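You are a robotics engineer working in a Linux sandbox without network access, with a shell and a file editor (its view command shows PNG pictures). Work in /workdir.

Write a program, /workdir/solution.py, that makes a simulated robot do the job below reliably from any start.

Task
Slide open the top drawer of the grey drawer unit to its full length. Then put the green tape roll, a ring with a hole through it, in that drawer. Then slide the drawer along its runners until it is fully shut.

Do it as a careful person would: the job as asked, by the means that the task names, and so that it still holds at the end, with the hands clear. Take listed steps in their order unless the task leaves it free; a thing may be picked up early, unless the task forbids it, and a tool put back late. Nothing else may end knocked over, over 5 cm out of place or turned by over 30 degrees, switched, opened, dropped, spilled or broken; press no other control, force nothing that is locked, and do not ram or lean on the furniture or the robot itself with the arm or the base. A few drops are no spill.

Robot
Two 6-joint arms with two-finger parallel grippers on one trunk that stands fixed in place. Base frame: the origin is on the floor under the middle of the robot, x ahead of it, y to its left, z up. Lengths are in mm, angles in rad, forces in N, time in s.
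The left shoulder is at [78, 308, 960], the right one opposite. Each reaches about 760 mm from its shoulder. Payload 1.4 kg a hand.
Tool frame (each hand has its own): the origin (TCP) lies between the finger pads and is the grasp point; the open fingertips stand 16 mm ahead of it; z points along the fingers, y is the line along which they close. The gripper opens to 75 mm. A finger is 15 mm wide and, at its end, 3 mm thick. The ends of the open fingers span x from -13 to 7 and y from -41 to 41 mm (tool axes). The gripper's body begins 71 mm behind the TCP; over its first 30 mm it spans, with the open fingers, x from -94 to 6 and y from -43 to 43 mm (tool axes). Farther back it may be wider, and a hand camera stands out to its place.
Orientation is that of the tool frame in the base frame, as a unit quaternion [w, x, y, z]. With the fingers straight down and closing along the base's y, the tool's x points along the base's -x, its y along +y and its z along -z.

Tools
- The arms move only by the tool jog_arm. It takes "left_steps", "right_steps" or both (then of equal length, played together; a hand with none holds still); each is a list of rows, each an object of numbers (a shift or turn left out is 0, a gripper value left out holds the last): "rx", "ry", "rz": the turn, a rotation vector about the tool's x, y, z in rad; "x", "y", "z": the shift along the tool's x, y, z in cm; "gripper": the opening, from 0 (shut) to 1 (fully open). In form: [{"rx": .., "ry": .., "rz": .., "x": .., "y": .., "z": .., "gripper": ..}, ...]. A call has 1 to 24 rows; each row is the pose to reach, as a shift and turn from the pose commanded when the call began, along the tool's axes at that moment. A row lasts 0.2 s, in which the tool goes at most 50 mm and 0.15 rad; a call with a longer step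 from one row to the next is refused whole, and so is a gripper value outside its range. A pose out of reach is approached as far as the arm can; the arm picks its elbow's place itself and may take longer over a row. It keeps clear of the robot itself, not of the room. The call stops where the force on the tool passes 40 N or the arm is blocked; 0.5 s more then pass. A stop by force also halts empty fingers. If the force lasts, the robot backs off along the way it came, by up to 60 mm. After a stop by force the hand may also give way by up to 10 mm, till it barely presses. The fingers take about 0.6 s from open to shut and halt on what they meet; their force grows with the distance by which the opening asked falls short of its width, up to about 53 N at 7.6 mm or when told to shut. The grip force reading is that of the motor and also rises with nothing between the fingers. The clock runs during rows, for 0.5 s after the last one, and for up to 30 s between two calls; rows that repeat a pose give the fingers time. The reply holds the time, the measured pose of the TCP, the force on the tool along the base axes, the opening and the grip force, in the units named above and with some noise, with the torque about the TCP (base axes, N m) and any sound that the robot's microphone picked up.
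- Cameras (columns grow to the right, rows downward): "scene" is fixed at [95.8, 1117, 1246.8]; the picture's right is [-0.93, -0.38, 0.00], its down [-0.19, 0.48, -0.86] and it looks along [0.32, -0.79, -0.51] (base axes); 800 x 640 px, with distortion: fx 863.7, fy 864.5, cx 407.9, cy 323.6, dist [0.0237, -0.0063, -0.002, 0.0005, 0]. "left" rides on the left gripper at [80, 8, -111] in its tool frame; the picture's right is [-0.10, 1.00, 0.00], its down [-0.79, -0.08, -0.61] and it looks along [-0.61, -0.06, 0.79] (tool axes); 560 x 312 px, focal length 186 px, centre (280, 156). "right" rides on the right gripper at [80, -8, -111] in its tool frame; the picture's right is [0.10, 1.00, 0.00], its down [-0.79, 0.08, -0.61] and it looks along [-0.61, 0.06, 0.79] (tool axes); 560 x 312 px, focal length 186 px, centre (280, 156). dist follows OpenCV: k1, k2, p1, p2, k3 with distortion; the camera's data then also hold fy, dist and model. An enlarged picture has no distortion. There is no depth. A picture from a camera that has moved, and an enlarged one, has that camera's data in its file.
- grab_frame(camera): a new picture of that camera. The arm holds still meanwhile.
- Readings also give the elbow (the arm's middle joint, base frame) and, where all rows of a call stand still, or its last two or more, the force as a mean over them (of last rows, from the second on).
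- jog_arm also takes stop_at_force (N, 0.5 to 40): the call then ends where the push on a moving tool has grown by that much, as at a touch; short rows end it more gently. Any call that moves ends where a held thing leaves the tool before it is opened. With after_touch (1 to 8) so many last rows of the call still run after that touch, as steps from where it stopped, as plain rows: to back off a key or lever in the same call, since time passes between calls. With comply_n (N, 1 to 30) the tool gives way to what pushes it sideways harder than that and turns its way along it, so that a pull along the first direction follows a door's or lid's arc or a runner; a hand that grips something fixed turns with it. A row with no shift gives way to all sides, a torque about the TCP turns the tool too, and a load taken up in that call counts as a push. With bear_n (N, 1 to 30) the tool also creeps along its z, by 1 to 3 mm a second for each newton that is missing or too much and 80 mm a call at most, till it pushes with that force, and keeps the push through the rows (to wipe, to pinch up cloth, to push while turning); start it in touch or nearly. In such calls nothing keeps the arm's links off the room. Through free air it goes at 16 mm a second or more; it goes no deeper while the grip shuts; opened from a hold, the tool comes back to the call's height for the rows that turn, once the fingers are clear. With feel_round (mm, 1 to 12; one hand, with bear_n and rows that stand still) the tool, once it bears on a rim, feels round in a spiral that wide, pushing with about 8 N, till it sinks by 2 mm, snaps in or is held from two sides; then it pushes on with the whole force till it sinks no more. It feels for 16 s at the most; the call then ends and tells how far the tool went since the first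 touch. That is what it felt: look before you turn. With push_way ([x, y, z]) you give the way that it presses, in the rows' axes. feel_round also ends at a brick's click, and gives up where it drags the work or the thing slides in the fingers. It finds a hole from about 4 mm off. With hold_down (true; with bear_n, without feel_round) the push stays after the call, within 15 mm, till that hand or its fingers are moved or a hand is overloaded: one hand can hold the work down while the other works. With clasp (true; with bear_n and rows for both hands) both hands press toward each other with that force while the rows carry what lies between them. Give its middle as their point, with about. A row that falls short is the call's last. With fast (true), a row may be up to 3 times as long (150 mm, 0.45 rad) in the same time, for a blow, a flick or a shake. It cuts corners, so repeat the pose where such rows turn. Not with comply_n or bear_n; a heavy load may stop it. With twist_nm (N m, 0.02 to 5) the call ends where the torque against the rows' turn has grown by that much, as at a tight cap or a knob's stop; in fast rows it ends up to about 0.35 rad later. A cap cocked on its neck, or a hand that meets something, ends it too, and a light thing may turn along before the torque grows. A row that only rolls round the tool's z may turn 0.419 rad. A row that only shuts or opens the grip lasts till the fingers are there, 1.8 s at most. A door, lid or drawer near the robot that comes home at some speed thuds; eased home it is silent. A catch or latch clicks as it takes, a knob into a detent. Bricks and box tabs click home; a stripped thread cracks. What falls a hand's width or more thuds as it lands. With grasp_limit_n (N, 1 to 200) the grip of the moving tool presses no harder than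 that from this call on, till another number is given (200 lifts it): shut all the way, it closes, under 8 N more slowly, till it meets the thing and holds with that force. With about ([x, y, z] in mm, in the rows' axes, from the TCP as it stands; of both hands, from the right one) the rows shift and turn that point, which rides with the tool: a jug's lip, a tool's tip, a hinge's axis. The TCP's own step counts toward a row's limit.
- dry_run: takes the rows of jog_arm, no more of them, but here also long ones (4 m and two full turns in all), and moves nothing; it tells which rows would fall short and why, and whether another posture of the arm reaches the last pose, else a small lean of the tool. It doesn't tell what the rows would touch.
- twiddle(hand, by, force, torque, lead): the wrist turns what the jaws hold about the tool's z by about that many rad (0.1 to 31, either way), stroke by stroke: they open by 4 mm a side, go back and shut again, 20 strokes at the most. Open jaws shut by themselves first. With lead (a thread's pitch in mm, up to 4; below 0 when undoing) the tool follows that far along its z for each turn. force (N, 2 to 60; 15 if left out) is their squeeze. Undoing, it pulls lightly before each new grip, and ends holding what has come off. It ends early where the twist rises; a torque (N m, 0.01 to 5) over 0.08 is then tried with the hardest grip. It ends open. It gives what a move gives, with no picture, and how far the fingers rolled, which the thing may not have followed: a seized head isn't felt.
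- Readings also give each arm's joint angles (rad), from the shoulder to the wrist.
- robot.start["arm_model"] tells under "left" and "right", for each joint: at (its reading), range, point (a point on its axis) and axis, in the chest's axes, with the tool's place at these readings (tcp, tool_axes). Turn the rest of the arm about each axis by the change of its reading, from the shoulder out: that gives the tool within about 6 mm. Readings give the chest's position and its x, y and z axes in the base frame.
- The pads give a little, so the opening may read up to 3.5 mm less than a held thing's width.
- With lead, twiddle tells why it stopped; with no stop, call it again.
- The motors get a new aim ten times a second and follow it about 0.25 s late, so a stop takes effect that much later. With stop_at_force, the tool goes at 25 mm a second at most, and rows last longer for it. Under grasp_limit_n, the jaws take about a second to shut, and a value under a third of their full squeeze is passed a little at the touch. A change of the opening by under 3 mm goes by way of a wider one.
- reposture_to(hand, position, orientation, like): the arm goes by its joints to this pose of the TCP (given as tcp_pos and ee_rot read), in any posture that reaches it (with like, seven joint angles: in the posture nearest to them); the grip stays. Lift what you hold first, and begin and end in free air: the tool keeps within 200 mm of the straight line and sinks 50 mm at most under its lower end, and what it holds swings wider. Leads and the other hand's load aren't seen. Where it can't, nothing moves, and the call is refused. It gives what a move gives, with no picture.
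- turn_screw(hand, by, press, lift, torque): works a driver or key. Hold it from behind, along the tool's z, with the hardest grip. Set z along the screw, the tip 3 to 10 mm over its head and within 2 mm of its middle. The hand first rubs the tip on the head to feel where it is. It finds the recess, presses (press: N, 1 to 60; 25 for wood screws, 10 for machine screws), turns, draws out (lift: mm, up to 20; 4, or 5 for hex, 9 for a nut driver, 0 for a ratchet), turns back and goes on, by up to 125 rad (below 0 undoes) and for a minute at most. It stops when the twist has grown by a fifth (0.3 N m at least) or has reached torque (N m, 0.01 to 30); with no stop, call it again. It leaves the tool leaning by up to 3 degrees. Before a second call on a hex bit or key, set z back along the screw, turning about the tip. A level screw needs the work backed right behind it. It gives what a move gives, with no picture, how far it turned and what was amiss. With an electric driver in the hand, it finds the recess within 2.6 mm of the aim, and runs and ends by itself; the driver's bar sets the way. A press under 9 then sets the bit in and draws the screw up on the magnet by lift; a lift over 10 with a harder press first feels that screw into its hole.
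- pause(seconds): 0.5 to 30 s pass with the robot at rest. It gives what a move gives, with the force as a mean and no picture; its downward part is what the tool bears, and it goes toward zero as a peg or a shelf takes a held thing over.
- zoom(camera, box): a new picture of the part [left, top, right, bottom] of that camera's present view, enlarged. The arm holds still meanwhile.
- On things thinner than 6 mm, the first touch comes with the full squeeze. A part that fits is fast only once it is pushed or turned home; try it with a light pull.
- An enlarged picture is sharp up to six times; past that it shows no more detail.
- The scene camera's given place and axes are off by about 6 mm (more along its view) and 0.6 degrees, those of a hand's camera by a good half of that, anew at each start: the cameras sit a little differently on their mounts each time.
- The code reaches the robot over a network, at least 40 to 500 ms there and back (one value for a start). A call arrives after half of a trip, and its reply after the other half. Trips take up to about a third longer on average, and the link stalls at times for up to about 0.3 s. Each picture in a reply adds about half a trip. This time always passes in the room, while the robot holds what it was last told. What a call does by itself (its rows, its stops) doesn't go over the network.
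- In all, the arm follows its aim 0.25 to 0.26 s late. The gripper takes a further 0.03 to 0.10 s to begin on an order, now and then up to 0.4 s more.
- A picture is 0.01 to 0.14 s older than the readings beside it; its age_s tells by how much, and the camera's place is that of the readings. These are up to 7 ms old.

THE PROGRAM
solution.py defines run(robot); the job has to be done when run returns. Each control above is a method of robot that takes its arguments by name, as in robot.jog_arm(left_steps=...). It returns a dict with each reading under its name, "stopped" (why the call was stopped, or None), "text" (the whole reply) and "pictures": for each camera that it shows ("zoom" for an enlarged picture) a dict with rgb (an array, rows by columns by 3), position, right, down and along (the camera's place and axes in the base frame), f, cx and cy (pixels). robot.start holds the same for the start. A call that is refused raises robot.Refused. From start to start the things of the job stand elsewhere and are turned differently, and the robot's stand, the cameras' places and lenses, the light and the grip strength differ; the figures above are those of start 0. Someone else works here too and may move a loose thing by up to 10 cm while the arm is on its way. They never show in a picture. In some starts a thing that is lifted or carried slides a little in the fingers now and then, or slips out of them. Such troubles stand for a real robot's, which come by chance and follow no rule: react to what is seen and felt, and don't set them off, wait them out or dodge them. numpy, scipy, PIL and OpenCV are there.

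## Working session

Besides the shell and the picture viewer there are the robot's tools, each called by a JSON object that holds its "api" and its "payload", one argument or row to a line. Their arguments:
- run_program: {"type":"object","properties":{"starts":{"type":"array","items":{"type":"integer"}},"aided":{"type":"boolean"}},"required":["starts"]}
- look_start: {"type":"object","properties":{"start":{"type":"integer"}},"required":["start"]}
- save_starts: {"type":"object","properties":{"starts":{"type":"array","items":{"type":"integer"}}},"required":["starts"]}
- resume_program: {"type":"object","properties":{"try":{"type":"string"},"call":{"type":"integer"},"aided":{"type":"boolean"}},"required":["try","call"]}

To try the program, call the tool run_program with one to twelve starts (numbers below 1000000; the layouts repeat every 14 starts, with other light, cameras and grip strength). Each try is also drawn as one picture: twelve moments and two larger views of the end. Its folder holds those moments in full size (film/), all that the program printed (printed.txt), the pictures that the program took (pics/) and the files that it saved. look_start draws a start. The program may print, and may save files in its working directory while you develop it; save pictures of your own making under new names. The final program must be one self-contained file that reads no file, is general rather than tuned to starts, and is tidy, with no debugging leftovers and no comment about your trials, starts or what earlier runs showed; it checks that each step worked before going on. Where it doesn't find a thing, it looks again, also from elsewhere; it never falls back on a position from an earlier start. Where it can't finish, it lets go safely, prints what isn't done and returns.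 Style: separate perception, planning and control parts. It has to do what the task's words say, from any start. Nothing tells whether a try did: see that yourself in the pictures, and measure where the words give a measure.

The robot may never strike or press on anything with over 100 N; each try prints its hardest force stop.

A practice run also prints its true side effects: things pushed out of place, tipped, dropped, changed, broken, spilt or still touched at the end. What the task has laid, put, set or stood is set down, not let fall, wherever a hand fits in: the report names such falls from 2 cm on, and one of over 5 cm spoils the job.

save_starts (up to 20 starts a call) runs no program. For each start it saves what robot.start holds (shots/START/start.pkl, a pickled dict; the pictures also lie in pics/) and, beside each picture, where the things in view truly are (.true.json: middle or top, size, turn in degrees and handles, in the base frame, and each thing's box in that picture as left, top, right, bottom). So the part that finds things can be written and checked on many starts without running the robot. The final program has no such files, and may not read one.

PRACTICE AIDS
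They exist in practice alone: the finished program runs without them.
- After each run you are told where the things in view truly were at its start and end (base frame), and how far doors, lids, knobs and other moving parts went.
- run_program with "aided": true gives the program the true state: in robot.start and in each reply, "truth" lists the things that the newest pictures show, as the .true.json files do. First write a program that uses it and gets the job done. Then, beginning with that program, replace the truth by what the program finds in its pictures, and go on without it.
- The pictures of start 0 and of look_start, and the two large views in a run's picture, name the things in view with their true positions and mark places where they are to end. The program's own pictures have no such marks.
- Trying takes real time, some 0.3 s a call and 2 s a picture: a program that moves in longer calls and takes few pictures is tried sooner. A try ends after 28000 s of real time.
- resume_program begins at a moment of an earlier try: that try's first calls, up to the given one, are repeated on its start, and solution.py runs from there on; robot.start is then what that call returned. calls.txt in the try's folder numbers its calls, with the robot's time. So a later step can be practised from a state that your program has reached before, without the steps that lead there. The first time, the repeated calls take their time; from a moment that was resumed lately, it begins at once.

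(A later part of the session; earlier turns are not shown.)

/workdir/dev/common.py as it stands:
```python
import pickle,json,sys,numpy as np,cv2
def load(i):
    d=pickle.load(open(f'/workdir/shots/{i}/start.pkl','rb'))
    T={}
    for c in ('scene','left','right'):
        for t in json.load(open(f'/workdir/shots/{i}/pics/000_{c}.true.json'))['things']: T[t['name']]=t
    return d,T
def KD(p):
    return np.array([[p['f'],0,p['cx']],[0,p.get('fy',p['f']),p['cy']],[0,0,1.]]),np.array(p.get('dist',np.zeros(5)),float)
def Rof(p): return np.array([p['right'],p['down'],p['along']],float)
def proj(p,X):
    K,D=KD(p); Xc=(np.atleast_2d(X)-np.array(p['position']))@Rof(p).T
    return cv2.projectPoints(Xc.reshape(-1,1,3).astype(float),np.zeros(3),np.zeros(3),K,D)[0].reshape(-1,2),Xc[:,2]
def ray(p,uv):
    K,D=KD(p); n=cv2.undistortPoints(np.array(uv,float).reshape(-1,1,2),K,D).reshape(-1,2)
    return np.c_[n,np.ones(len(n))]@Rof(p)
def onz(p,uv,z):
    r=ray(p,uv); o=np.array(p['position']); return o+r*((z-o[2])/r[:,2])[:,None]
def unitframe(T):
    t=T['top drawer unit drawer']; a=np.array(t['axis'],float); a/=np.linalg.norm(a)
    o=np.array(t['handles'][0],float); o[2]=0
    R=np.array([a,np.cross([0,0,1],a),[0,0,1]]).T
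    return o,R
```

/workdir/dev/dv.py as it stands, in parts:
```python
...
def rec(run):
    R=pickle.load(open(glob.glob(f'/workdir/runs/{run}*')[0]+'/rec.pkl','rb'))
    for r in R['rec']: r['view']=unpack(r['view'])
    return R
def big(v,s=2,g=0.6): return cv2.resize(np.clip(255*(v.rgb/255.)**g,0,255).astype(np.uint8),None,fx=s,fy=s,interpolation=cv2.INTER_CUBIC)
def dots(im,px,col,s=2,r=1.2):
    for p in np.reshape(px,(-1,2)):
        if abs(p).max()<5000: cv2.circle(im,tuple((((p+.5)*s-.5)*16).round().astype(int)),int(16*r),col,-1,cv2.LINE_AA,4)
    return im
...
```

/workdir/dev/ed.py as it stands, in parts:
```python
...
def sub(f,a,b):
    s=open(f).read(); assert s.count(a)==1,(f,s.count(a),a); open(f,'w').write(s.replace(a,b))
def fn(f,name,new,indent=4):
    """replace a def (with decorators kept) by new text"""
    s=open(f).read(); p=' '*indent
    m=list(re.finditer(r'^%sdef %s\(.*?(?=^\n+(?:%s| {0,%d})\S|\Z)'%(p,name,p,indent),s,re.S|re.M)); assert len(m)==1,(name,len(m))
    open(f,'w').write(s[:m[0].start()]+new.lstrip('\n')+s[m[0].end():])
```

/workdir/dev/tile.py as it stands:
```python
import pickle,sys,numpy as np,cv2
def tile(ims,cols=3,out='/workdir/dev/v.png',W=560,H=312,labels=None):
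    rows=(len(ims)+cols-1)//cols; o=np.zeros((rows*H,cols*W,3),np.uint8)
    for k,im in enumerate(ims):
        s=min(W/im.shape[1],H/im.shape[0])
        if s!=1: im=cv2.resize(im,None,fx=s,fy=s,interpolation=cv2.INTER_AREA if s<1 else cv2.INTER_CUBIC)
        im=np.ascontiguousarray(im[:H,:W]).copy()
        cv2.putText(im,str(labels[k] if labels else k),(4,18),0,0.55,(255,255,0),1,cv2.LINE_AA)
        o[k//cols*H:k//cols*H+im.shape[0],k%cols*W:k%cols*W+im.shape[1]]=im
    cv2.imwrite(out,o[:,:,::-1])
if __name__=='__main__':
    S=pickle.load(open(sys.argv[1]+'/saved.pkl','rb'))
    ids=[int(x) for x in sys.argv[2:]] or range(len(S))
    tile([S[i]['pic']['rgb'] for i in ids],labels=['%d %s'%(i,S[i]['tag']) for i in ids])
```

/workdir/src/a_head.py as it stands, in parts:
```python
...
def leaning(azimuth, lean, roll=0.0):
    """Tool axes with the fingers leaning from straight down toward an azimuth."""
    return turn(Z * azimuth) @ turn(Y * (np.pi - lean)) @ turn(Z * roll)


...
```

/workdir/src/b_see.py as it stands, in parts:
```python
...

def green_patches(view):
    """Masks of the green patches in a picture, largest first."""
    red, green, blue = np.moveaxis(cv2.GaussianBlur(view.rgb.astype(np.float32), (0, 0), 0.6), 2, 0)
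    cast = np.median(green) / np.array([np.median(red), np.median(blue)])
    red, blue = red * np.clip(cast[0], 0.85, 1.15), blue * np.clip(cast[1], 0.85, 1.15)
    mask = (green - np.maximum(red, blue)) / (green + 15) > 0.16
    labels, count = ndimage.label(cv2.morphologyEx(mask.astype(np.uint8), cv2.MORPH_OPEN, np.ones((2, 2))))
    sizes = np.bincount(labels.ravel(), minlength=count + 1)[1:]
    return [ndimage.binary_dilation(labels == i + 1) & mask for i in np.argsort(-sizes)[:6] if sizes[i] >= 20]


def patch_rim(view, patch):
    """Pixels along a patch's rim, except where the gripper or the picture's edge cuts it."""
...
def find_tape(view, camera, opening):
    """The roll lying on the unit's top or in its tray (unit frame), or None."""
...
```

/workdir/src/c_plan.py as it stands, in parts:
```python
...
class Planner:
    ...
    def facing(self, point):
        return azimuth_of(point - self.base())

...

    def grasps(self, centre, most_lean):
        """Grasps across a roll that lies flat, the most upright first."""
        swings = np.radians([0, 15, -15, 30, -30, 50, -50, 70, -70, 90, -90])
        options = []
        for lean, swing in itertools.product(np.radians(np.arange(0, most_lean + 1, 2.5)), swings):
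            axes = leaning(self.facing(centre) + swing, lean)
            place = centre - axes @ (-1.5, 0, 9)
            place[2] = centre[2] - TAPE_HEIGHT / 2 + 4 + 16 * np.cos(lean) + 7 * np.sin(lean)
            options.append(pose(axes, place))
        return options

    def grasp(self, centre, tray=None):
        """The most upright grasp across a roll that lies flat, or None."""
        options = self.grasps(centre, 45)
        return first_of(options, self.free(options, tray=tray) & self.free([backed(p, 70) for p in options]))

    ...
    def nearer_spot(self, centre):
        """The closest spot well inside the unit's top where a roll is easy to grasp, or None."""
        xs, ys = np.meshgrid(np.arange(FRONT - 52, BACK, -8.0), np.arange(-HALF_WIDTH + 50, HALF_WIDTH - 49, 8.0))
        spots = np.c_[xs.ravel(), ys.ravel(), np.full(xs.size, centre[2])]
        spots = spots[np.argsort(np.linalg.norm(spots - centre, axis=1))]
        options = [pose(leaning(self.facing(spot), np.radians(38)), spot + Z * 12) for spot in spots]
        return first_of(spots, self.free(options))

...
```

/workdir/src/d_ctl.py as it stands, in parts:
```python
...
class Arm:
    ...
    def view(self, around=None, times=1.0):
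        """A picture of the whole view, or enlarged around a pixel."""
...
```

```bash
cd /workdir && cat src/d_ctl.py
```

```text
# ======================================================================================
# Control
# ======================================================================================

class Arm:
    """One arm with its camera. Poses here are as the motors read them, in the base frame.

    The joints are soft, so the pose commanded (aim) is kept apart from the pose reached (tool).
    """

    def __init__(self, robot, side):
        self.robot, self.side = robot, side
        self.mount_error = np.zeros(3)
        self.usual_lag = np.zeros(3)
        self.finger_views, self.clicks, self.adrift = [], 0, False
        self._read(robot.start)
        self.home = self.aim = self.tool
        self.size = robot.start["pictures"][side]["rgb"].shape[1::-1]

    def _read(self, reply):
        w, x, y, z = reply[f"{self.side}_ee_rot"]
        self.tool = pose(Rotation.from_quat([x, y, z, w]).as_matrix(), reply[f"{self.side}_tcp_pos"])
        self.force = np.array(reply[f"{self.side}_contact_force"], float)
        self.width = reply[f"{self.side}_gripper_width"]
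        self.clicks += "click" in reply.get("text", "")

    def _steps(self, aims, width=None):
        rows = []
        for step in inverse(self.aim) @ np.reshape(aims, (-1, 4, 4)):
            values = [*step[:3, 3] / 10, *turn_vector(step[:3, :3])]
            rows.append(dict(zip(("x", "y", "z", "rx", "ry", "rz"), map(float, values))))
            if width is not None:
                rows[-1]["gripper"] = width / FULL_OPENING
        return {f"{self.side}_steps": rows}

    @property
    def lag(self):
        return self.aim[:3, 3] - self.tool[:3, 3]

    @property
    def here(self):
        """The pose from which to plan small steps: the place reached, the axes commanded."""
        return shifted(self.aim, -self.lag)

    def follow(self, aims, width=None):
        """Command poses, one a row. Tells whether all were in reach; raises Trouble at a stop."""
        for first in range(0, len(aims), 24):
            rows = [self.aim, *aims[first:first + 24]]
            reply = self.robot.jog_arm(**self._steps(rows[1:], width))
            self._read(reply)
            if reply["stopped"]:
                self.aim, self.adrift = self.tool, True
                raise Trouble(f"the {self.side} arm {reply['stopped']}")
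            short = re.search(r"out of reach.*?row (\d+)(?:.*?short by ([\d.]+) mm)?", reply["text"])
            if short:
                asked, before = rows[int(short[1])], rows[int(short[1]) - 1]
                back = line_of_poses(asked, before, 1.0, 0.003)
                self.aim = back[min(int(float(short[2] or 50)), len(back) - 1)]
                self.adrift = True
                return False
            self.aim = rows[-1]
        return True

    def can_pass(self, stops):
        rows = poses_through([self.aim, *stops], 1000.0, 1.0)
        return "fall short" not in self.robot.dry_run(**self._steps(rows))["text"]

    def push(self, by, step):
        """Shift the aim, whatever the tool makes of it. Tells whether that was in reach."""
        return self.follow(line_of_poses(self.aim, shifted(self.aim, by), step))

    def relax(self):
        """Take back what the aim has run ahead of the tool."""
        if np.linalg.norm(self.usual_lag - self.lag) > 8:
            self.push(self.usual_lag - self.lag, 6.0)

    def move(self, stops, step=30.0, within=6.0, width=None):
        """Go in straight lines through stops, and correct what the soft joints leave over."""
        goal = stops[-1][:3, 3]
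        far = np.linalg.norm(goal - self.tool[:3, 3]) > 60
        lead = self.usual_lag if far else self.lag
        self.follow(poses_through([self.aim] + [shifted(stop, lead) for stop in stops], step), width)
        if far and self.adrift and gap_between(self.aim, self.tool)[1] > 0.025:
            self.aim, self.usual_lag, self.adrift = self.tool, np.zeros(3), False
            self.follow(line_of_poses(self.aim, stops[-1], step))
        for gain in (1.0, 0.9, 0.8, 0.7):
            miss = goal - self.tool[:3, 3]
            pressing = np.linalg.norm(self.lag - self.usual_lag) > 22 or -self.force @ normed(miss) > 18
            if np.linalg.norm(miss) <= within or pressing or not self.push(gain * miss, step):
                break
        if np.linalg.norm(goal - self.tool[:3, 3]) > within + 10:
            self.relax()
            raise Trouble(f"the {self.side} arm did not reach its goal")
        if far:
            self.usual_lag += 0.5 * (self.lag - self.usual_lag)

    def set_fingers(self, width):
        self.follow([self.aim], width)
        return self.width

    def view(self, around=None, times=1.0):
        """A picture of the whole view, or enlarged around a pixel."""
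        half = np.array(self.size) / 2
        middle = half if around is None else np.clip(around, half / times, 2 * half - half / times)
        box = [int(round(v)) for v in (*middle - half / times, *middle + half / times)]
        picture = self.robot.zoom(camera=self.side, box=box)["pictures"]["zoom"]
        if around is None and self.width > FULL_OPENING - 1 and len(self.finger_views) < 4:
            self.finger_views.append(View(picture, self.tool))
            self.mount_error = mount_error(self.finger_views)
        return View(picture, self.tool, self.mount_error, self.width)
```

```bash
cd /workdir && cat src/e_job.py; cat dev/trace.py; cat dev/show.sh dev/tr.sh dev/ed.py dev/build.sh
```

```text
# ======================================================================================
# The job
# ======================================================================================

class Job:
    """The steps of the job. Poses here are in the unit frame."""

    def __init__(self, robot):
        self.robot = robot
        self.survey = Survey()
        self.arms = {side: Arm(robot, side) for side in ("left", "right")}
        chest = np.array(robot.start["chest position"])
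        self.planners = {side: Planner(side, ArmModel(robot.start["arm_model"][side], chest), self.survey)
                         for side in self.arms}
        self.side, self.parked = None, set()
        self.tray = self.wide_view = self.held = None

    # ---- The working arm ----

    @property
    def arm(self):
        return self.arms[self.side]

    @property
    def planner(self):
        return self.planners[self.side]

    @property
    def tool(self):
        return self.survey.in_unit(self.side, self.arm.tool)

    @property
    def here(self):
        return self.survey.in_unit(self.side, self.arm.here)

    def move(self, *stops, **options):
        self.arm.move([self.survey.as_read(self.side, stop) for stop in stops], **options)

    def travel(self, goal, width=None):
        """Go to a pose by a way that keeps clear of the unit and of the robot itself."""
        for stops in itertools.islice(self.planner.ways(self.here, goal, max(width or 0, self.arm.width)), 8):
            if self.arm.can_pass(self.survey.as_read(self.side, np.array(stops))):
                return self.move(*stops, width=width)
        raise Trouble(f"no clear way for the {self.side} arm")

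    def go_home(self):
        self.travel(self.survey.in_unit(self.side, self.arm.home), FULL_OPENING)

    def use(self, side):
        """Work with one arm from now on, with the other folded out of its way."""
        for other in set(self.arms) - {side} - self.parked:
            if other == self.side:
                self.go_home()
            arm = self.arms[other]
            parking = self.planners[other].parking(self.survey.in_unit(other, arm.home))
            arm.move([raised(arm.here, 900.0), self.survey.as_read(other, parking)], 45.0, 30.0)
            self.parked.add(other)
        self.side = side
        if side in self.parked:
            self.arm.move([raised(self.arm.home, 900.0)], 45.0, 30.0)
            self.parked.remove(side)

    def plan_with_either(self, plan):
        """Make a plan with the working arm or else the other one, and take that arm."""
        for side in sorted(self.arms, key=lambda side: side != self.side):
            result = plan(self.planners[side])
            if result is not None:
                self.use(side)
                return result
        return None

    # ---- Looking ----

    def look(self):
        """Take a picture and fit the unit to it. Tells whether the fit is good."""
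        survey = self.survey
        self.wide_view = view = self.arm.view()
        doubts = survey.doubts(self.side, view.tool)
        fit = fit_unit(view, UnitFit(self.tool, survey.opening), *doubts, survey.opening_doubt)
        if fit is None or fit.score < 40 or fit.share < 0.5:
            return False
        survey.add(self.side, view.tool, fit.tool)
        survey.opening = fit.opening
        return True

    def look_from(self, goal, width=None):
        """Go to a pose and look; if the unit is not made out, again from close by."""
        for aside in ((0, 0, 0), (0, 0, 25), (15, 20, 45), (15, -20, 45)):
            self.travel(shifted(goal, aside), width)
            if self.look():
                return
        raise Trouble("the drawer unit was not made out")

    def find_unit(self):
        for swing, lean in ((0.0, 0.0), (0.0, 0.3), (0.6, 0.2), (-0.6, 0.2), (0.0, -0.25)):
            sightings = []
            for side, arm in self.arms.items():
                if swing or lean:
                    arm.move([pose(leaning(swing, lean), arm.home[:3, 3] + 30 * Z)], within=40.0)
                view = arm.view()
                sightings.append((search_unit(view) or UnitFit(view.tool, 0.0), side, view.tool))
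            fit, side, reading = max(sightings, key=lambda entry: entry[0].score * entry[0].share)
            if fit.score > 45 and fit.share > 0.6:
                self.survey.add(side, reading, fit.tool)
                self.survey.errors.clear()
                return
        raise Trouble("the drawer unit was not found")

    def look_into_drawer(self, share):
        """Look down on the open drawer, from a share of the way between its back and its front."""
        goal = self.planner.tray_view(share * (TRAY_FRONT + self.survey.opening))
        if goal is None:
            raise Trouble("no place to look into the drawer from")
        self.look_from(goal, 0.0)
        return self.wide_view, self.tool @ self.wide_view.mount

    def tape_in(self, view):
        return find_tape(view, self.tool @ view.mount, self.survey.opening)

    def locate_tape(self):
        """Find the roll: from here, by the scene camera, then from over the top and the tray."""
        tape = self.tape_in(self.arm.view())
        if tape is None:
            rows, columns = self.robot.start["pictures"]["scene"]["rgb"].shape[:2]
            view = View(self.robot.zoom(camera="scene", box=[0, 0, columns, rows])["pictures"]["zoom"])
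            tape = find_tape(view, inverse(self.survey.unit) @ view.camera, self.survey.opening)
        for target in ((-150, 0, TOP), (100, 0, TRAY_FLOOR), (-250, 0, TOP), (280, 0, TRAY_FLOOR)):
            goal = None if tape else self.planner.view_of(np.array(target), 370.0)
            if goal is not None:
                self.travel(goal, FULL_OPENING)
                self.look()
                tape = self.tape_in(self.wide_view)
        if tape is None:
            raise Trouble("the green tape roll was not found")
        floor = TOP if tape.centre[2] > (TOP + TRAY_RIM) / 2 else TRAY_FLOOR
        return Tape(np.r_[tape.centre[:2], floor + TAPE_HEIGHT / 2], Z)

    def close_view(self, point):
        """An enlarged picture around a point given in the tool frame."""
        return self.arm.view(self.wide_view.project(self.wide_view.mount, point), 2.0)

    def sight_tape(self, expected):
        """The roll seen from close by. Raises Trouble if it is not about where expected."""
        tape = self.tape_in(self.close_view(apply(inverse(self.tool), expected.centre)))
        if tape is None or np.linalg.norm(tape.centre - expected.centre) > 35:
            raise Trouble("the roll is not where it was seen")
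        return tape

    # ---- Sliding the drawer ----

    def take_hold(self, hold, x):
        """Grip the drawer at x along a hold; with x None, wherever the drawer's front is."""
        survey = self.survey

        def goal():
            return hold.at(survey.opening if x is None else x)

        if self.side not in survey.errors:
            self.look_from(backed(goal(), 130), FULL_OPENING)
        if x is None and survey.opening_doubt > 5:
            self.look_from(shifted(backed(goal(), 55), Z * 45), hold.width)
            survey.opening_doubt = 4.0
        self.look_from(backed(goal(), 55), hold.width)
        self.move(backed(goal(), 28), step=12.0, within=3.0)
        self.move(goal(), step=8.0, within=4.0)
        if not 7 < self.arm.set_fingers(0.0) < hold.thickness + 6:
            self.let_go(hold)
            raise Trouble("the grip on the drawer missed")
        self.arm.relax()

    def let_go(self, hold):
        self.arm.set_fingers(hold.width)
        self.move(backed(self.here, 50), step=15.0, within=12.0)

    def slide(self, sense, room):
        """Take the held drawer out (1) or in (-1), no farther than room. Tells whether it met its stop.

        On the way out the arm's links run ahead with the aim, so there the aim is held to the room.
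        """
        arm, survey = self.arm, self.survey
        way, begun, opening, clicks = sense * survey.unit[:3, 0], arm.tool[:3, 3], survey.opening, arm.clicks
        end, survey.opening_doubt = survey.full_opening() if sense > 0 else 0.0, 10.0
        went, running_lag = 0.0, 32.0
        while (spare := room - went - (arm.lag @ way if sense > 0 else 0.0)) > 5:
            left, caught = sense * (end - survey.opening), sense > 0 and survey.opening < 15
            if caught:
                advance, step = 55.0, 2.5
            elif left > 45:
                advance, step = left - 30, 10.0
            else:
                advance, step = np.clip((27 + arm.force @ way) / 1.6, 5.0, 12.0), 2.5
            advance, before = min(advance, spare), went
            try:
                in_reach = arm.push(way * advance, step)
            finally:
                went = (arm.tool[:3, 3] - begun) @ way
                survey.opening = float(np.clip(opening + sense * went, 0, TRAVEL))
            if arm.width < 5:
                raise Trouble("the drawer slipped from the fingers")
            if sense < 0 and arm.clicks > clicks:
                arm.push(way * 6, 2.0)
                return True
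            if went > 20 and went - before > 0.7 * advance:
                running_lag = arm.lag @ way
            if arm.lag @ way > running_lag + 24 or -arm.force @ way > 22 or np.linalg.norm(arm.force) > 30:
                return left <= 45
            if not in_reach:
                break
        return False

    def choose_hold(self, sense):
        """The hold for the next stroke, and where along it to grip (None: at the drawer's front)."""
        opening, options = self.survey.opening, []
        for side, planner in self.planners.items():
            for hold in planner.front_holds():
                room = hold.high - opening if sense > 0 else opening - hold.low + 100 * hold.shuts
                if hold.low + 10 <= opening <= hold.high - 25 and room > (100 if sense > 0 else 30):
                    swing = gap_between(self.survey.in_unit(side, self.arms[side].tool), hold.origin)[1]
                    options.append((room + 100 * (side == self.side) - 15 * swing + hold.high / 100, side, hold))
        if options:
            _, side, hold = max(options, key=lambda option: option[0])
            self.use(side)
            return hold, None
        wall = self.plan_with_either(lambda planner: planner.wall_hold(sense))
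        if wall is None:
            raise Trouble("no hold on the drawer is in reach")
        return wall, wall.low if sense > 0 else wall.high

    def stroke(self, sense):
        """One stroke out (sense 1) or in (-1). Tells whether the drawer came to its stop."""
        hold, start = self.choose_hold(sense)
        self.take_hold(hold, start)
        start = self.survey.opening if start is None else start
        try:
            return self.slide(sense, hold.high - start if sense > 0 else start - hold.low)
        finally:
            self.arm.relax()
            self.let_go(hold)

    def open_drawer(self):
        if not any(self.stroke(1) for _ in range(6)):
            raise Trouble("the drawer did not come to its stop")
        views = [self.look_into_drawer(share) for share in (0.55, 0.25)]
        full = self.survey.full_opening()
        if self.survey.opening < full - 10:
            raise Trouble(f"the drawer is only {self.survey.opening:.0f} mm open")
        if full < TRAVEL - 10:
            print(f"  the drawer's front is against the robot's column, about {full:.0f} of {TRAVEL:.0f} mm out")
        self.survey.opening, self.survey.opening_doubt = full, 2.0
        self.tray = TrayMap(full)
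        for view, camera in views:
            self.tray.add(view, camera)

    def shut_drawer(self):
        for _ in range(6):
            if self.stroke(-1) or self.survey.opening < 30:
                self.look_from(self.here)
                if self.survey.opening < 4:
                    return
        raise Trouble(f"the drawer is still {self.survey.opening:.0f} mm open")

    # ---- Moving the roll ----

    def close_in(self, tape, goal, distances):
        """Approach a pose that was planned for the roll, and follow what the camera shows of the roll."""
        offset = goal[:3, 3] - tape.centre
        for distance in distances:
            tape = self.sight_tape(tape)
            goal = pose(goal[:3, :3], tape.centre + offset)
            if not np.isfinite(self.planner.margins(goal, stretch=Planner.FULL_STRETCH)[0]):
                raise Trouble("the roll lies farther off than it seemed")
            self.move(backed(goal, distance), step=8.0, within=2.0)
        return tape, goal

    def drag_nearer(self, tape, press):
        """Draw a roll that lies too far for a grasp closer, with the fingertips in its hole."""
        hook = self.plan_with_either(lambda planner: planner.hook(tape.centre))
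        spot = self.planner.nearer_spot(tape.centre)
        if hook is None or spot is None:
            raise Trouble("the roll is out of reach")
        self.travel(backed(hook, 60), 0.0)
        self.look()
        try:
            tape, _ = self.close_in(tape, shifted(hook, Z * 6), (22.0, 0.0))
            way = self.survey.unit[:3, :3] @ (spot - tape.centre) * (1, 1, 0)
            self.arm.push(-Z * press, 4.0)
            self.arm.push(way, 5.0)
            self.arm.push(Z * press, 6.0)
        finally:
            self.rise()

    def rise(self):
        above = shifted(self.here, Z * 25)
        self.move(above, backed(above, 45), step=10.0, within=12.0)

    def pick(self, tape):
        """Grasp the roll and lift it a little. Tells whether it was near enough for that."""
        tray = self.tray if tape.centre[2] < TRAY_RIM else None
        grasp = self.plan_with_either(lambda planner: planner.grasp(tape.centre, tray))
        if grasp is None:
            return False
        self.travel(backed(grasp, 70), FULL_OPENING)
        self.look()
        try:
            tape, grasp = self.close_in(tape, grasp, (28.0, 0.0))
            held = self.sight_tape(tape).seen_from(inverse(self.tool))
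            if np.linalg.norm(held.centre - apply(inverse(grasp), tape.centre)) > 9:
                raise Trouble("the roll is not well between the fingers")
            if self.arm.set_fingers(0.0) < 2 * TAPE_RADIUS - 9:
                raise Trouble("the grasp on the roll missed")
        except Trouble:
            self.release()
            raise
        self.held = Tape(held.centre * (1, 0, 1), held.axis)
        self.carry(shifted(self.here, Z * 24), step=5.0, within=10.0)
        return True

    def carry(self, *stops, **options):
        """Move with the roll, and see how it sits in the fingers then."""
        try:
            self.move(*stops, **options)
        finally:
            if self.arm.width < TAPE_RADIUS:
                self.held = None
        if self.held is None:
            raise Trouble("the roll slipped from the fingers")
        self.held = find_held_tape(self.close_view(self.held.centre), self.held) or self.held

    def release(self):
        self.arm.set_fingers(FULL_OPENING)
        self.held = None
        self.rise()

    def lower_onto(self, floor):
        tape = self.held.seen_from(self.tool)
        self.move(shifted(self.here, Z * (floor - 2 + tape.half_height() - tape.centre[2])), step=5.0)
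        self.release()

    def lay_in_drawer(self):
        here = self.here
        rest = self.planner.set_down(here[:3, :3], self.held, self.tray)
        if rest is None:
            raise Trouble("no free place in the drawer is in reach")
        over = raised(shifted(rest, Z * 80), here[2, 3])
        level = raised(here, over[2, 3])
        inward = shifted(level, Y * (np.clip(level[1, 3], -110, 110) - level[1, 3]))
        self.carry(level, inward, over, shifted(rest, Z * 25), step=18.0)
        self.look()
        self.move(shifted(rest, Z * 15), step=8.0, within=4.0)
        self.lower_onto(TRAY_FLOOR)

    def stow_tape(self):
        for press in (18.0, 24.0, 30.0, 30.0):
            if self.held is not None:
                break
            tape = self.locate_tape()
            if not self.pick(tape):
                if tape.centre[2] < TRAY_RIM:
                    return
                self.drag_nearer(tape, press)
        if self.held is None:
            raise Trouble("the roll stays out of reach")
        self.lay_in_drawer()
        if self.locate_tape().centre[2] > TRAY_RIM:
            raise Trouble("the roll is not in the drawer")

    # ---- All steps ----

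    def clear_hand(self):
        if self.held is not None:
            self.lower_onto(TOP if self.held.seen_from(self.tool).centre[0] < FRONT else TRAY_FLOOR)
        if self.side is not None:
            self.go_home()

    def attempt(self, step, tries):
        for _ in range(tries):
            try:
                step()
                return True
            except (Trouble, self.robot.Refused) as trouble:
                print(f"  {trouble}")
        return False

    def run(self):
        steps = [("find the drawer unit", self.find_unit, 1),
                 ("open the top drawer fully", self.open_drawer, 4),
                 ("put the green tape roll in the drawer", self.stow_tape, 8),
                 ("shut the drawer", self.shut_drawer, 4)]
        while steps and self.attempt(*steps[0][1:]):
            print(f"Done: {steps.pop(0)[0]}")
        self.attempt(self.clear_hand, 2)
        for name, _, _ in steps:
            print(f"Not done: {name}")


def run(robot):
    Job(robot).run()


# ---- development trace ----
import pickle as _pk, time as _tm
np.set_printoptions(precision=1, suppress=True, linewidth=170)
_LOG=open('trace.txt','w'); _REC=[]; _JOB=[]; _TU=[]
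def _log(*a): print(re.sub(r' +',' ',' '.join(map(str,a))).replace('[ ','[').replace('array',''),file=_LOG,flush=True)
def _truth(r):
    t=r.get('truth') or []; t=t['things'] if isinstance(t,dict) else t
    return {x['name']+('' if x['name']!='insulating tape' else str(x['centre'])):x for x in t}
def _lag(side,l,r,U):
    a=_JOB[0].arms[side].aim@pose(turn([l['rx'],l['ry'],l['rz']]),np.array([l['x'],l['y'],l['z']])*10); q=r[side+'_ee_rot']
    return 'lag',U[:3,:3].T@(a[:3,3]-r[side+'_tcp_pos']),np.degrees(turn_vector(Rotation.from_quat([*q[1:],q[0]]).as_matrix().T@a[:3,:3]))
class _Spy:
    def __init__(s,robot): s._r=robot; s.start=robot.start; s.Refused=robot.Refused; s.n=0; s.truth=None
    def __getattr__(s,name):
        def call(**k):
            s.n+=1; r=getattr(s._r,name)(**k)
            if name=='jog_arm':
                s.last=r
                side='left' if 'left_steps' in k else 'right'; rows=k[side+'_steps']; l=rows[-1]
                ex=[x for x in r['text'].split('\n') if not x.startswith(('left_','right_','t:','chest','stop')) and 'joints allow' not in x]
                U=_JOB[0].survey.unit
                _log(s.n,'t%.0f'%r['t'],side[0],len(rows),_JOB[0].survey.in_unit(side,pose(place=r[side+'_tcp_pos']))[:3,3],*_lag(side,l,r,U),'F',(U[:3,:3].T@r[side+'_contact_force']).round().astype(int),'w',r[side+'_gripper_width'],r['stopped'] or '',ex or '')
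            elif name=='dry_run':
                if 'short' in r['text']: _log(s.n,'dry',r['text'][24:130])
            else: s.truth=_truth(r)
            return r
        return call
def _wrap(name,show):
    f=globals()[name]
    def g(*a,**k):
        r=f(*a,**k); show(r,*a,**k); return r
    globals()[name]=g
def _pack(v): return dict(png=cv2.imencode('.png',v.rgb)[1],**{k:x for k,x in vars(v).items() if k not in('rgb','shade','hidden')},hid=cv2.imencode('.png',v.hidden)[1])
def _fit(r,v,guess,*d):
    j=_JOB[0]
    if j.side is None: return
    now=j.robot.truth.get('top drawer unit drawer',{}).get('now')
    _REC.append(dict(n=j.robot.n,q=j.robot.last[j.side+'_joint angles'],side=j.side,now=now,kind='unit',view=_pack(v),guess=vars(guess),doubt=d,fit=r and vars(r)))
    c=r.change_from(guess) if r else np.zeros(7)
    _log(j.robot.n,'  FIT',r and 'score %.0f share %.2f open %.1f'%(r.score,r.share,r.opening),'true',now,'chg',np.degrees(c[:3]),c[3:],'yaw %.1f'%np.degrees(azimuth_of(j.survey.unit[:,0])),'mount',j.arm.mount_error)
def _tape(r,v,cam,*a):
    j=_JOB[0]; _REC.append(dict(n=j.robot.n,kind='tape',view=_pack(v),cam=cam,args=a,fit=r and vars(r)))
    tr=[(apply(inverse(_TU[0]),x['centre']),x['tilt']) for k,x in j.robot.truth.items() if k.startswith('insul')]
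    _log(j.robot.n,'  TAPE',r and (r.centre,r.axis.round(2).tolist()),'true',*tr)
def _held(r,v,guess):
    j=_JOB[0]; _REC.append(dict(n=j.robot.n,kind='held',view=_pack(v),guess=vars(guess),fit=r and vars(r)))
    _log(j.robot.n,'  HELD',r and (r.centre,r.axis.round(2).tolist()),'guess',guess.centre,guess.axis.round(2).tolist())
_wrap('fit_unit',_fit); _wrap('find_tape',_tape); _wrap('find_held_tape',_held)
def _note(cls,name):
    f=getattr(cls,name)
    def g(s,*a,**k):
        if cls is Job: _log('>>',name,*[round(x,2) for x in a if np.isscalar(x)])
        try: r=f(s,*a,**k)
        except Trouble as e: _log('!!',name,e); raise
        if name=='choose_hold': _log('   ',s.side,r[0].low,r[0].high,r[0].origin[:3,3],r[0].origin[:3,2].round(2).tolist(),r[0].origin[:3,0].round(2).tolist(),r[1:])
        if isinstance(r,np.ndarray) and r.ndim==2: _log('   ',name,s.side,r[:3,3],'lean %.0f az %.0f'%(np.degrees(np.arccos(min(1,-r[2,2]))),np.degrees(azimuth_of(-r[:,0]))))
        return r
    setattr(cls,name,g)
for _n in('stroke','choose_hold','take_hold','slide','look_into_drawer','locate_tape','drag_nearer','pick','lay_in_drawer','lower_onto','clear_hand'): _note(Job,_n)
for _n in('grasp','hook','set_down'): _note(Planner,_n)
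def run(robot):
    t=_truth(robot.start).get('top drawer unit drawer')
    if t: a=normed(t['axis']); _TU.append(pose(np.array([a,np.cross(Z,a),Z]).T,np.array(t['handles'][0])*(1,1,0)))
    j=Job(_Spy(robot)); _JOB.append(j)
    try: j.run()
    finally:
        _pk.dump(dict(rec=_REC,tray=j.tray and vars(j.tray),unit=j.survey.unit,true=_TU,model=robot.start['arm_model']),open('rec.pkl','wb')); _log('cpu',_tm.process_time())
for d in "$@"; do echo "=== $d"; grep -E "^!!|\['|\[\"|dry|FIT None|stopped|blocked" $d/trace.txt | grep -v "heard: click'\]$" | sed 's/(the readings are.*//; s/approached as far as the arm can//' | cut -c1-220 | head -${N:-8}; grep FIT $d/trace.txt | awk '{printf "%s:%s/%s(%+.0f) ",$1,$4,$6,$8-$10} END{print ""}'; done
# tr.sh run from to : trace lines between two call numbers
awk -v a=$2 -v b=$3 '$1+0>=a&&$1~/^[0-9]+$/{on=1} $1+0>b&&$1~/^[0-9]+$/{exit} on' /workdir/runs/$1*/trace.txt | sed 's/(the readings are.*//; s/approached as far as the arm can//; s/np.float64//g' | cut -c1-200
import re
A,B,C,D,E,T=['/workdir/'+f for f in('src/a_head.py','src/b_see.py','src/c_plan.py','src/d_ctl.py','src/e_job.py','dev/trace.py')]
def sub(f,a,b):
    s=open(f).read(); assert s.count(a)==1,(f,s.count(a),a); open(f,'w').write(s.replace(a,b))
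def fn(f,name,new,indent=4):
    """replace a def (with decorators kept) by new text"""
    s=open(f).read(); p=' '*indent
    m=list(re.finditer(r'^%sdef %s\(.*?(?=^\n+(?:%s| {0,%d})\S|\Z)'%(p,name,p,indent),s,re.S|re.M)); assert len(m)==1,(name,len(m))
    open(f,'w').write(s[:m[0].start()]+new.lstrip('\n')+s[m[0].end():])
cd /workdir; cat src/[a-e]_*.py > solution.py; [ "$1" = clean ] || cat dev/trace.py >> solution.py; python3 -m py_compile solution.py && rm -rf __pycache__
```

```bash
cd /workdir && grep -nE "TAPE|HELD|>> (pick|drag|lay|lower|locate)|!!|grasp|hook|set_down" runs/014_start2/trace.txt | sed 's/np.float64//g' | cut -c1-200; echo; grep -nE "TAPE|HELD|>> (pick|drag|lay|lower|locate)|!!|grasp|hook|set_down" runs/014_start7/trace.txt | sed 's/np.float64//g'| cut -c1-200; cat dev/dv.py; grep -A1 -E ">> choose_hold" runs/014_start2/trace.txt | cut -c1-200
```

```text
84:>> locate_tape
85:79 TAPE None true (([-367., -87., 609.]), 0) (([82.7, -60.1, 500. ]), 0)
86:80 TAPE (([-366.6, -93.1, 606.8]), [0.08, -0.0, 1.0]) true (([-367., -87., 609.]), 0) (([82.7, -60.1, 500. ]), 0)
87:>> pick
88: grasp left [-359.6 -95.7 620.3] lean 45 az 160
94:88 TAPE (([-370.7, -85.6, 606.4]), [0.05, -0.05, 1.0]) true (([-367., -87., 609.]), 0)
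97:91 TAPE (([-370.2, -89. , 605.5]), [0.05, -0.05, 1.0]) true (([-367., -87., 609.]), 0)
100:94 TAPE (([-372.8, -91.8, 595.8]), [-0.42, 0.15, 0.89]) true (([-367., -87., 609.]), 0)
104:!! pick the roll is not well between the fingers
105:>> locate_tape
106:98 TAPE (([-372.9, -88.2, 606. ]), [0.06, -0.06, 1.0]) true (([-367., -87., 609.]), 0)
107:>> pick
108:>> drag_nearer 18.0
109: hook left [-363.5 -88.6 632.3] lean 35 az -105
112:102 TAPE (([-372.5, -91.5, 609.2]), [0.11, 0.0, 0.99]) true (([-367., -87., 609.]), 0)
118:108 TAPE (([-371. , -93.4, 608.1]), [0.1, 0.01, 0.99]) true (([-367., -87., 609.]), 0)
125:>> locate_tape
126:115 TAPE (([-343.3, -100.3, 609.2]), [0.12, 0.01, 0.99]) true (([-338.7, -96.9, 609. ]), 0)
127:>> pick
128: grasp left [-337. -102.6 621. ] lean 38 az 159
132:120 TAPE (([-340.7, -95.4, 606.1]), [0.06, -0.06, 1.0]) true (([-338.7, -96.9, 609. ]), 0)
134:122 TAPE (([-340.2, -98. , 605.4]), [0.05, -0.06, 1.0]) true (([-338.7, -96.9, 609. ]), 0)
137:125 TAPE (([-340.1, -100.6, 604.7]), [0.04, -0.05, 1.0]) true (([-338.7, -96.9, 609. ]), 0)
141:129 HELD (([4.3, -0.6, 11.2]), [-0.57, 0.03, -0.82]) guess [3.9 0. 13.4] [-0.57, 0.03, -0.82]
142:>> lay_in_drawer
143: set_down left [62. 94.3 512.6] lean 38 az 159
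147:133 HELD (([2.9, -1. , 13. ]), [-0.57, 0.03, -0.82]) guess [4.3 -0.6 11.2] [-0.57, 0.03, -0.82]
150:>> lower_onto 490.0
154:>> locate_tape
155:139 TAPE (([51.6, 102.9, 497.6]), [0.04, -0.03, 1.0]) true (([58. , 100.4, 500. ]), 0) (([82.7, -60.1, 500. ]), 0)

75:>> locate_tape
76:67 TAPE (([-184.6, 25.7, 608.3]), [0.04, 0.01, 1.0]) true (([-183., 26., 609.]), 0) (([18., -60., 500.]), 0)
77:>> pick
78:>> drag_nearer 18.0
79: hook right [-171.8 27. 629. ] lean 52 az 104
83:72 TAPE (([-185.5, 25.9, 608.2]), [0.05, -0.01, 1.0]) true (([-183., 26., 609.]), 0)
87:76 TAPE (([-187.7, 27.4, 608. ]), [0.05, 0.0, 1.0]) true (([-183., 26., 609.]), 0)
93:>> locate_tape
94:82 TAPE (([-110.8, 55. , 606.6]), [0.06, -0.01, 1.0]) true (([-106., 52., 609.]), 0)
95:>> pick
96: grasp right [-104.8 57. 621.1] lean 35 az -161
101:88 TAPE (([-107.9, 50.6, 609. ]), [0.02, 0.0, 1.0]) true (([-106., 52., 609.]), 0)
104:91 TAPE (([-107.7, 50.2, 610. ]), [0.01, 0.01, 1.0]) true (([-106., 52., 609.]), 0)
106:93 TAPE (([-109. , 49.3, 609.1]), [-0.01, -0.01, 1.0]) true (([-106., 52., 609.]), 0)
110:97 HELD (([0.1, 1. , 15.4]), [-0.59, -0.0, -0.81]) guess [-0.5 0. 15.6] [-0.59, 0.01, -0.81]
111:>> lay_in_drawer
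112: set_down right [79.7 37.5 512.9] lean 35 az -176
115:100 HELD (([-1.6, 2.1, 18.1]), [-0.59, -0.03, -0.81]) guess [0.1 1. 15.4] [-0.59, -0.0, -0.81]
118:>> lower_onto 490.0
122:>> locate_tape
123:106 TAPE (([58.9, 33.7, 489.5]), [0.03, 0.01, 1.0]) true (([72., 39., 500.]), 0) (([18., -60., 500.]), 0)
import sys,time,glob,json,pickle
src=''.join(open(f).read() for f in sorted(glob.glob('/workdir/src/[a-e]_*.py')))
exec(compile(src,'src','exec'))
from tile import tile
from common import load
np.set_printoptions(precision=1,suppress=True,linewidth=170)
def unitframe(T):
    t=T['top drawer unit drawer']; a=normed(t['axis'])
    o=np.array(t['handles'][0],float)-a*t['now']; o[2]=0
    return pose(np.array([a,np.cross(Z,a),Z]).T,o)
def toolof(d,s):
    q=d[s+'_ee_rot']; return pose(Rotation.from_quat([*q[1:],q[0]]).as_matrix(),d[s+'_tcp_pos'])
def draw(v,fit,mask=True):
    im=np.clip(255*(v.rgb/255.)**0.7,0,255).astype(np.uint8)
    if mask: cv2.drawContours(im,cv2.findContours(v.hidden,0,1)[0],-1,(0,0,255),1)
    if fit is None: return im
    for p in line_pieces(v,fit.tool@v.mount,fit.opening):
        cv2.circle(im,tuple((p[3:5]*16).round().astype(int)),16,[(255,0,0),(255,255,0),(255,0,255)][int(p[8])],-1,cv2.LINE_AA,4)
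    return im
def err(v,fit,U):
    T=U@fit.tool; return np.r_[np.degrees(turn_vector(T[:3,:3]@v.tool[:3,:3].T)),T[:3,3]-v.tool[:3,3]]
def unpack(d):
    v=View.__new__(View); vars(v).update({k:x for k,x in d.items() if k not in('png','hid')})
    v.rgb=cv2.imdecode(d['png'],1); v.hidden=cv2.imdecode(d['hid'],0); v.shade=np.log(v.rgb.astype(np.float32).mean(axis=2)+10); return v
def rec(run):
    R=pickle.load(open(glob.glob(f'/workdir/runs/{run}*')[0]+'/rec.pkl','rb'))
    for r in R['rec']: r['view']=unpack(r['view'])
    return R
def big(v,s=2,g=0.6): return cv2.resize(np.clip(255*(v.rgb/255.)**g,0,255).astype(np.uint8),None,fx=s,fy=s,interpolation=cv2.INTER_CUBIC)
def dots(im,px,col,s=2,r=1.2):
    for p in np.reshape(px,(-1,2)):
        if abs(p).max()<5000: cv2.circle(im,tuple((((p+.5)*s-.5)*16).round().astype(int)),int(16*r),col,-1,cv2.LINE_AA,4)
    return im
def draw2(v,fit,s=2):
    im=big(v,s)
    for p in line_pieces(v,fit.tool@v.mount,fit.opening): dots(im,p[3:5],[(255,0,0),(255,255,0),(255,0,255)][int(p[8])],s)
    return im
>> choose_hold 1
3 t15 r 10 [451.1 191.5 1000.1] lag [4. 0.9 0.1] [-0.1 -0. -0.1] F [-4 0 2] w 75.2 
--
>> choose_hold 1
 left 90.0 410.0 [-52.5 60. 546. ] [-0.0, 0.0, -1.0] [0.0, -1.0, -0.0] (None,)
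--
>> choose_hold 1
39 t75 l 24 [-80.1 -212.8 816.4] lag [-1.1 -1.6 -1.5] [-0. 0.3 0.1] F [4 -2 1] w 74.7 
--
>> choose_hold -1
141 t223 l 21 [-11.1 -250.6 823.6] lag [1.1 0.3 2.7] [-0.2 -0.5 -0.1] F [-5 1 0] w 74.5 
--
>> choose_hold -1
158 t252 r 9 [216.5 73.7 789.8] lag [0.9 0.1 5. ] [0.1 -0.5 -0.3] F [-7 0 -1] w 74.9 
```

```bash
cd /workdir/dev && cat > t6.py <<'EOF'
from dv import *
R=rec('014_start2')
ims=[]
for r in R['rec']:
    if r['kind']=='tape' and r['n'] in (91,94,125):
        v=r['view']; im=big(v,1)
        for p in green_patches(v)[:3]:
            print(r['n'],p.sum(),len(patch_rim(v,p)))
            dots(im,patch_rim(v,p),(255,0,0),1,1.0)
        cv2.drawContours(im,cv2.findContours(v.hidden,0,1)[0],-1,(0,0,255),1)
        ims.append(im)
print([i.shape for i in ims])
from PIL import Image
Image.fromarray(np.vstack(ims)).save('v.png')
EOF
python3 t6.py; cat tile.py
```

```text
91 9193 219
94 10232 223
94 39 96
125 11929 212
[(312, 560, 3), (312, 560, 3), (312, 560, 3)]
import pickle,sys,numpy as np,cv2
def tile(ims,cols=3,out='/workdir/dev/v.png',W=560,H=312,labels=None):
    rows=(len(ims)+cols-1)//cols; o=np.zeros((rows*H,cols*W,3),np.uint8)
    for k,im in enumerate(ims):
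        s=min(W/im.shape[1],H/im.shape[0])
        if s!=1: im=cv2.resize(im,None,fx=s,fy=s,interpolation=cv2.INTER_AREA if s<1 else cv2.INTER_CUBIC)
        im=np.ascontiguousarray(im[:H,:W]).copy()
        cv2.putText(im,str(labels[k] if labels else k),(4,18),0,0.55,(255,255,0),1,cv2.LINE_AA)
        o[k//cols*H:k//cols*H+im.shape[0],k%cols*W:k%cols*W+im.shape[1]]=im
    cv2.imwrite(out,o[:,:,::-1])
if __name__=='__main__':
    S=pickle.load(open(sys.argv[1]+'/saved.pkl','rb'))
    ids=[int(x) for x in sys.argv[2:]] or range(len(S))
    tile([S[i]['pic']['rgb'] for i in ids],labels=['%d %s'%(i,S[i]['tag']) for i in ids])
```

View /workdir/dev/v.png

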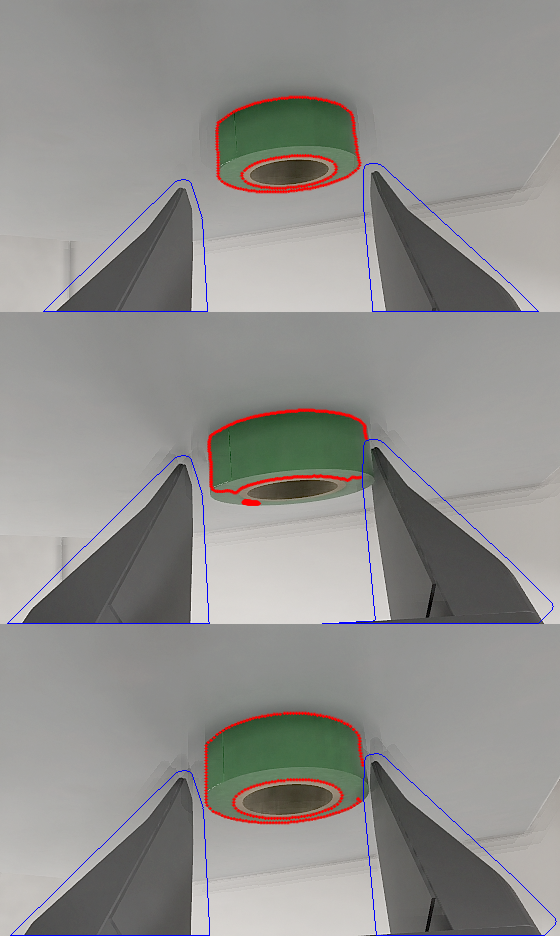

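```bash
cd /workdir/dev && cat > t6.py <<'EOF'
from dv import *
import glob,os
def gness(view):
    red, green, blue = np.moveaxis(cv2.GaussianBlur(view.rgb.astype(np.float32), (0, 0), 0.6), 2, 0)
    cast = np.median(green) / np.array([np.median(red), np.median(blue)])
    red, blue = red * np.clip(cast[0], 0.85, 1.15), blue * np.clip(cast[1], 0.85, 1.15)
    return (green - np.maximum(red, blue)) / (green + 15)
ims=[]
for run in sorted(glob.glob('/workdir/runs/01[0-4]_*')):
    if not os.path.exists(run+'/rec.pkl'): continue
    R=rec(os.path.basename(run))
    L=[r for r in R['rec'] if r['kind']=='tape' and r['view'].focal[0]>300 and r['view'].tool is not None]
    for r in L[-1:]+[r for r in L if r['n']==94 and '014_start2' in run]:
        g=gness(r['view']); im=big(r['view'],1)
        for th,col in ((0.06,(255,255,0)),(0.10,(0,0,255)),(0.16,(255,0,0))):
            cv2.drawContours(im,cv2.findContours((g>th).astype(np.uint8),cv2.RETR_LIST,1)[0],-1,col,1)
        ims.append(im[50:260,130:430])
print(len(ims))
tile(ims[-12:],4,W=420,H=294)
EOF
python3 t6.py
```

```text
14
```

View /workdir/dev/v.png

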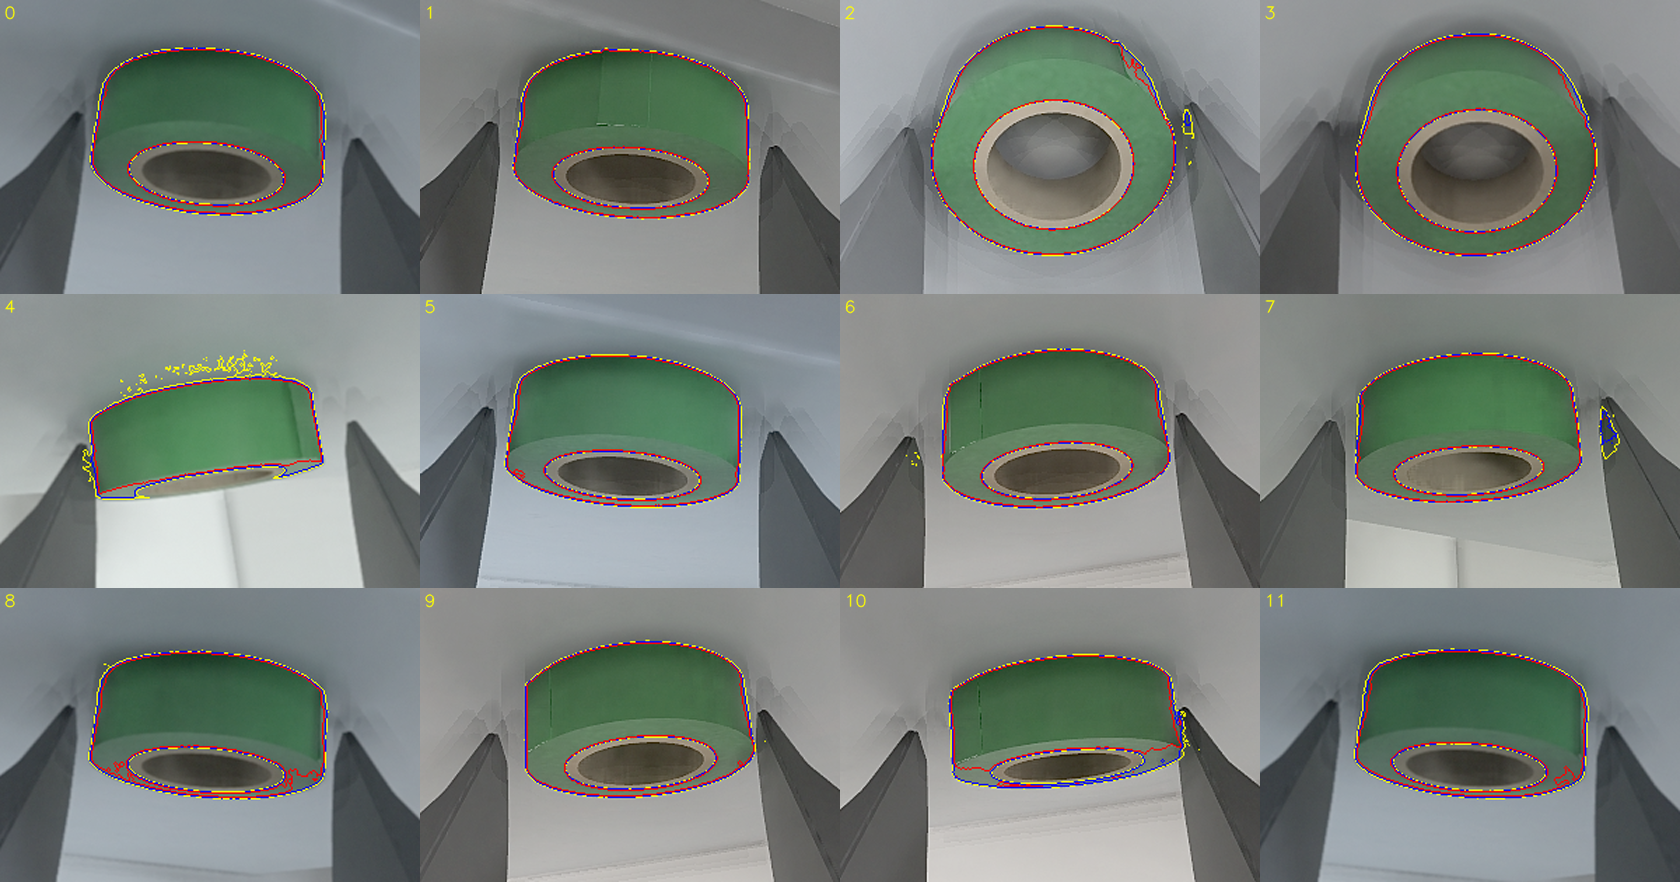

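```bash
cd /workdir/dev && python3 - <<'EOF'
from ed import *
fn(B,'green_patches','''
def green_patches(view):
    """Masks of the green patches in a picture, largest first; each takes in the paler green beside it."""
    red, green, blue = np.moveaxis(cv2.GaussianBlur(view.rgb.astype(np.float32), (0, 0), 0.6), 2, 0)
    cast = np.median(green) / np.array([np.median(red), np.median(blue)])
    red, blue = red * np.clip(cast[0], 0.85, 1.15), blue * np.clip(cast[1], 0.85, 1.15)
    greenness = (green - np.maximum(red, blue)) / (green + 15)
    labels, count = ndimage.label(ndimage.binary_opening(greenness > 0.16, np.ones((2, 2))))
    sizes = np.bincount(labels.ravel(), minlength=count + 1)[1:]
    return [ndimage.binary_dilation(labels == i + 1, iterations=int(np.sqrt(sizes[i]) / 2), mask=greenness > 0.11)
            for i in np.argsort(-sizes)[:6] if sizes[i] >= 20]
''',0)
sub(C,'self.grasps(centre, 45)','self.grasps(centre)')
sub(C,'def grasps(self, centre, most_lean):','def grasps(self, centre):')
sub(C,'np.arange(0, most_lean + 1, 2.5)','np.arange(0, 43, 2.5)')
sub(C,'leaning(self.facing(spot), np.radians(38))','leaning(self.facing(spot), np.radians(37))')
EOF
cat > t7.py <<'EOF'
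from dv import *
import glob,os
for run in sorted(glob.glob('/workdir/runs/01[2-4]_*')):
    if not os.path.exists(run+'/rec.pkl'): continue
    R=rec(os.path.basename(run)); out=[]
    for r in R['rec']:
        if r['kind']=='tape':
            t=find_tape(r['view'],r['cam'],*r['args'])
            if (t is None)!=(r['fit'] is None): out.append('%d:%s'%(r['n'],'lost' if t is None else 'new'))
            elif t: out.append('%d:%.1f'%(r['n'],np.linalg.norm(t.centre-r['fit']['centre'])))
    print(run[-11:],*out)
EOF
python3 t7.py; cd ..; sh dev/build.sh
```

```text
/012_start3 41:5.4 45:2.0 48:1.6 52:1.3 65:2.8
/013_start0 55:18.3 59:2.2 61:1.1 64:2.8 69:2.1 72:1.6 75:1.6 87:2.9
013_start11 59:7.7 64:3.3 67:2.2 70:2.2 84:10.3
013_start12 57:5.8 63:2.3 67:2.6 76:3.1 81:1.6 86:1.4 90:1.9 106:5.4
/013_start2 69:20.6 74:1.9 77:2.6 80:5.6 85:2.8 89:2.4 96:3.4 101:1.9 103:1.6 105:1.7 118:4.5
/013_start6 45:6.5 50:2.3 56:1.4 62:1.5 76:5.3
/013_start7 74:6.8 80:2.9 84:3.0 91:4.1 97:2.3 99:2.0 101:3.5 113:10.3
/014_start2 80:6.5 88:2.0 91:1.6 94:40.4 98:3.3 102:2.0 108:1.6 115:2.8 120:2.0 122:1.6 125:1.8 139:3.7
/014_start7 67:6.0 72:2.9 76:3.4 82:4.2 88:2.3 91:2.0 93:3.0 106:11.3
```

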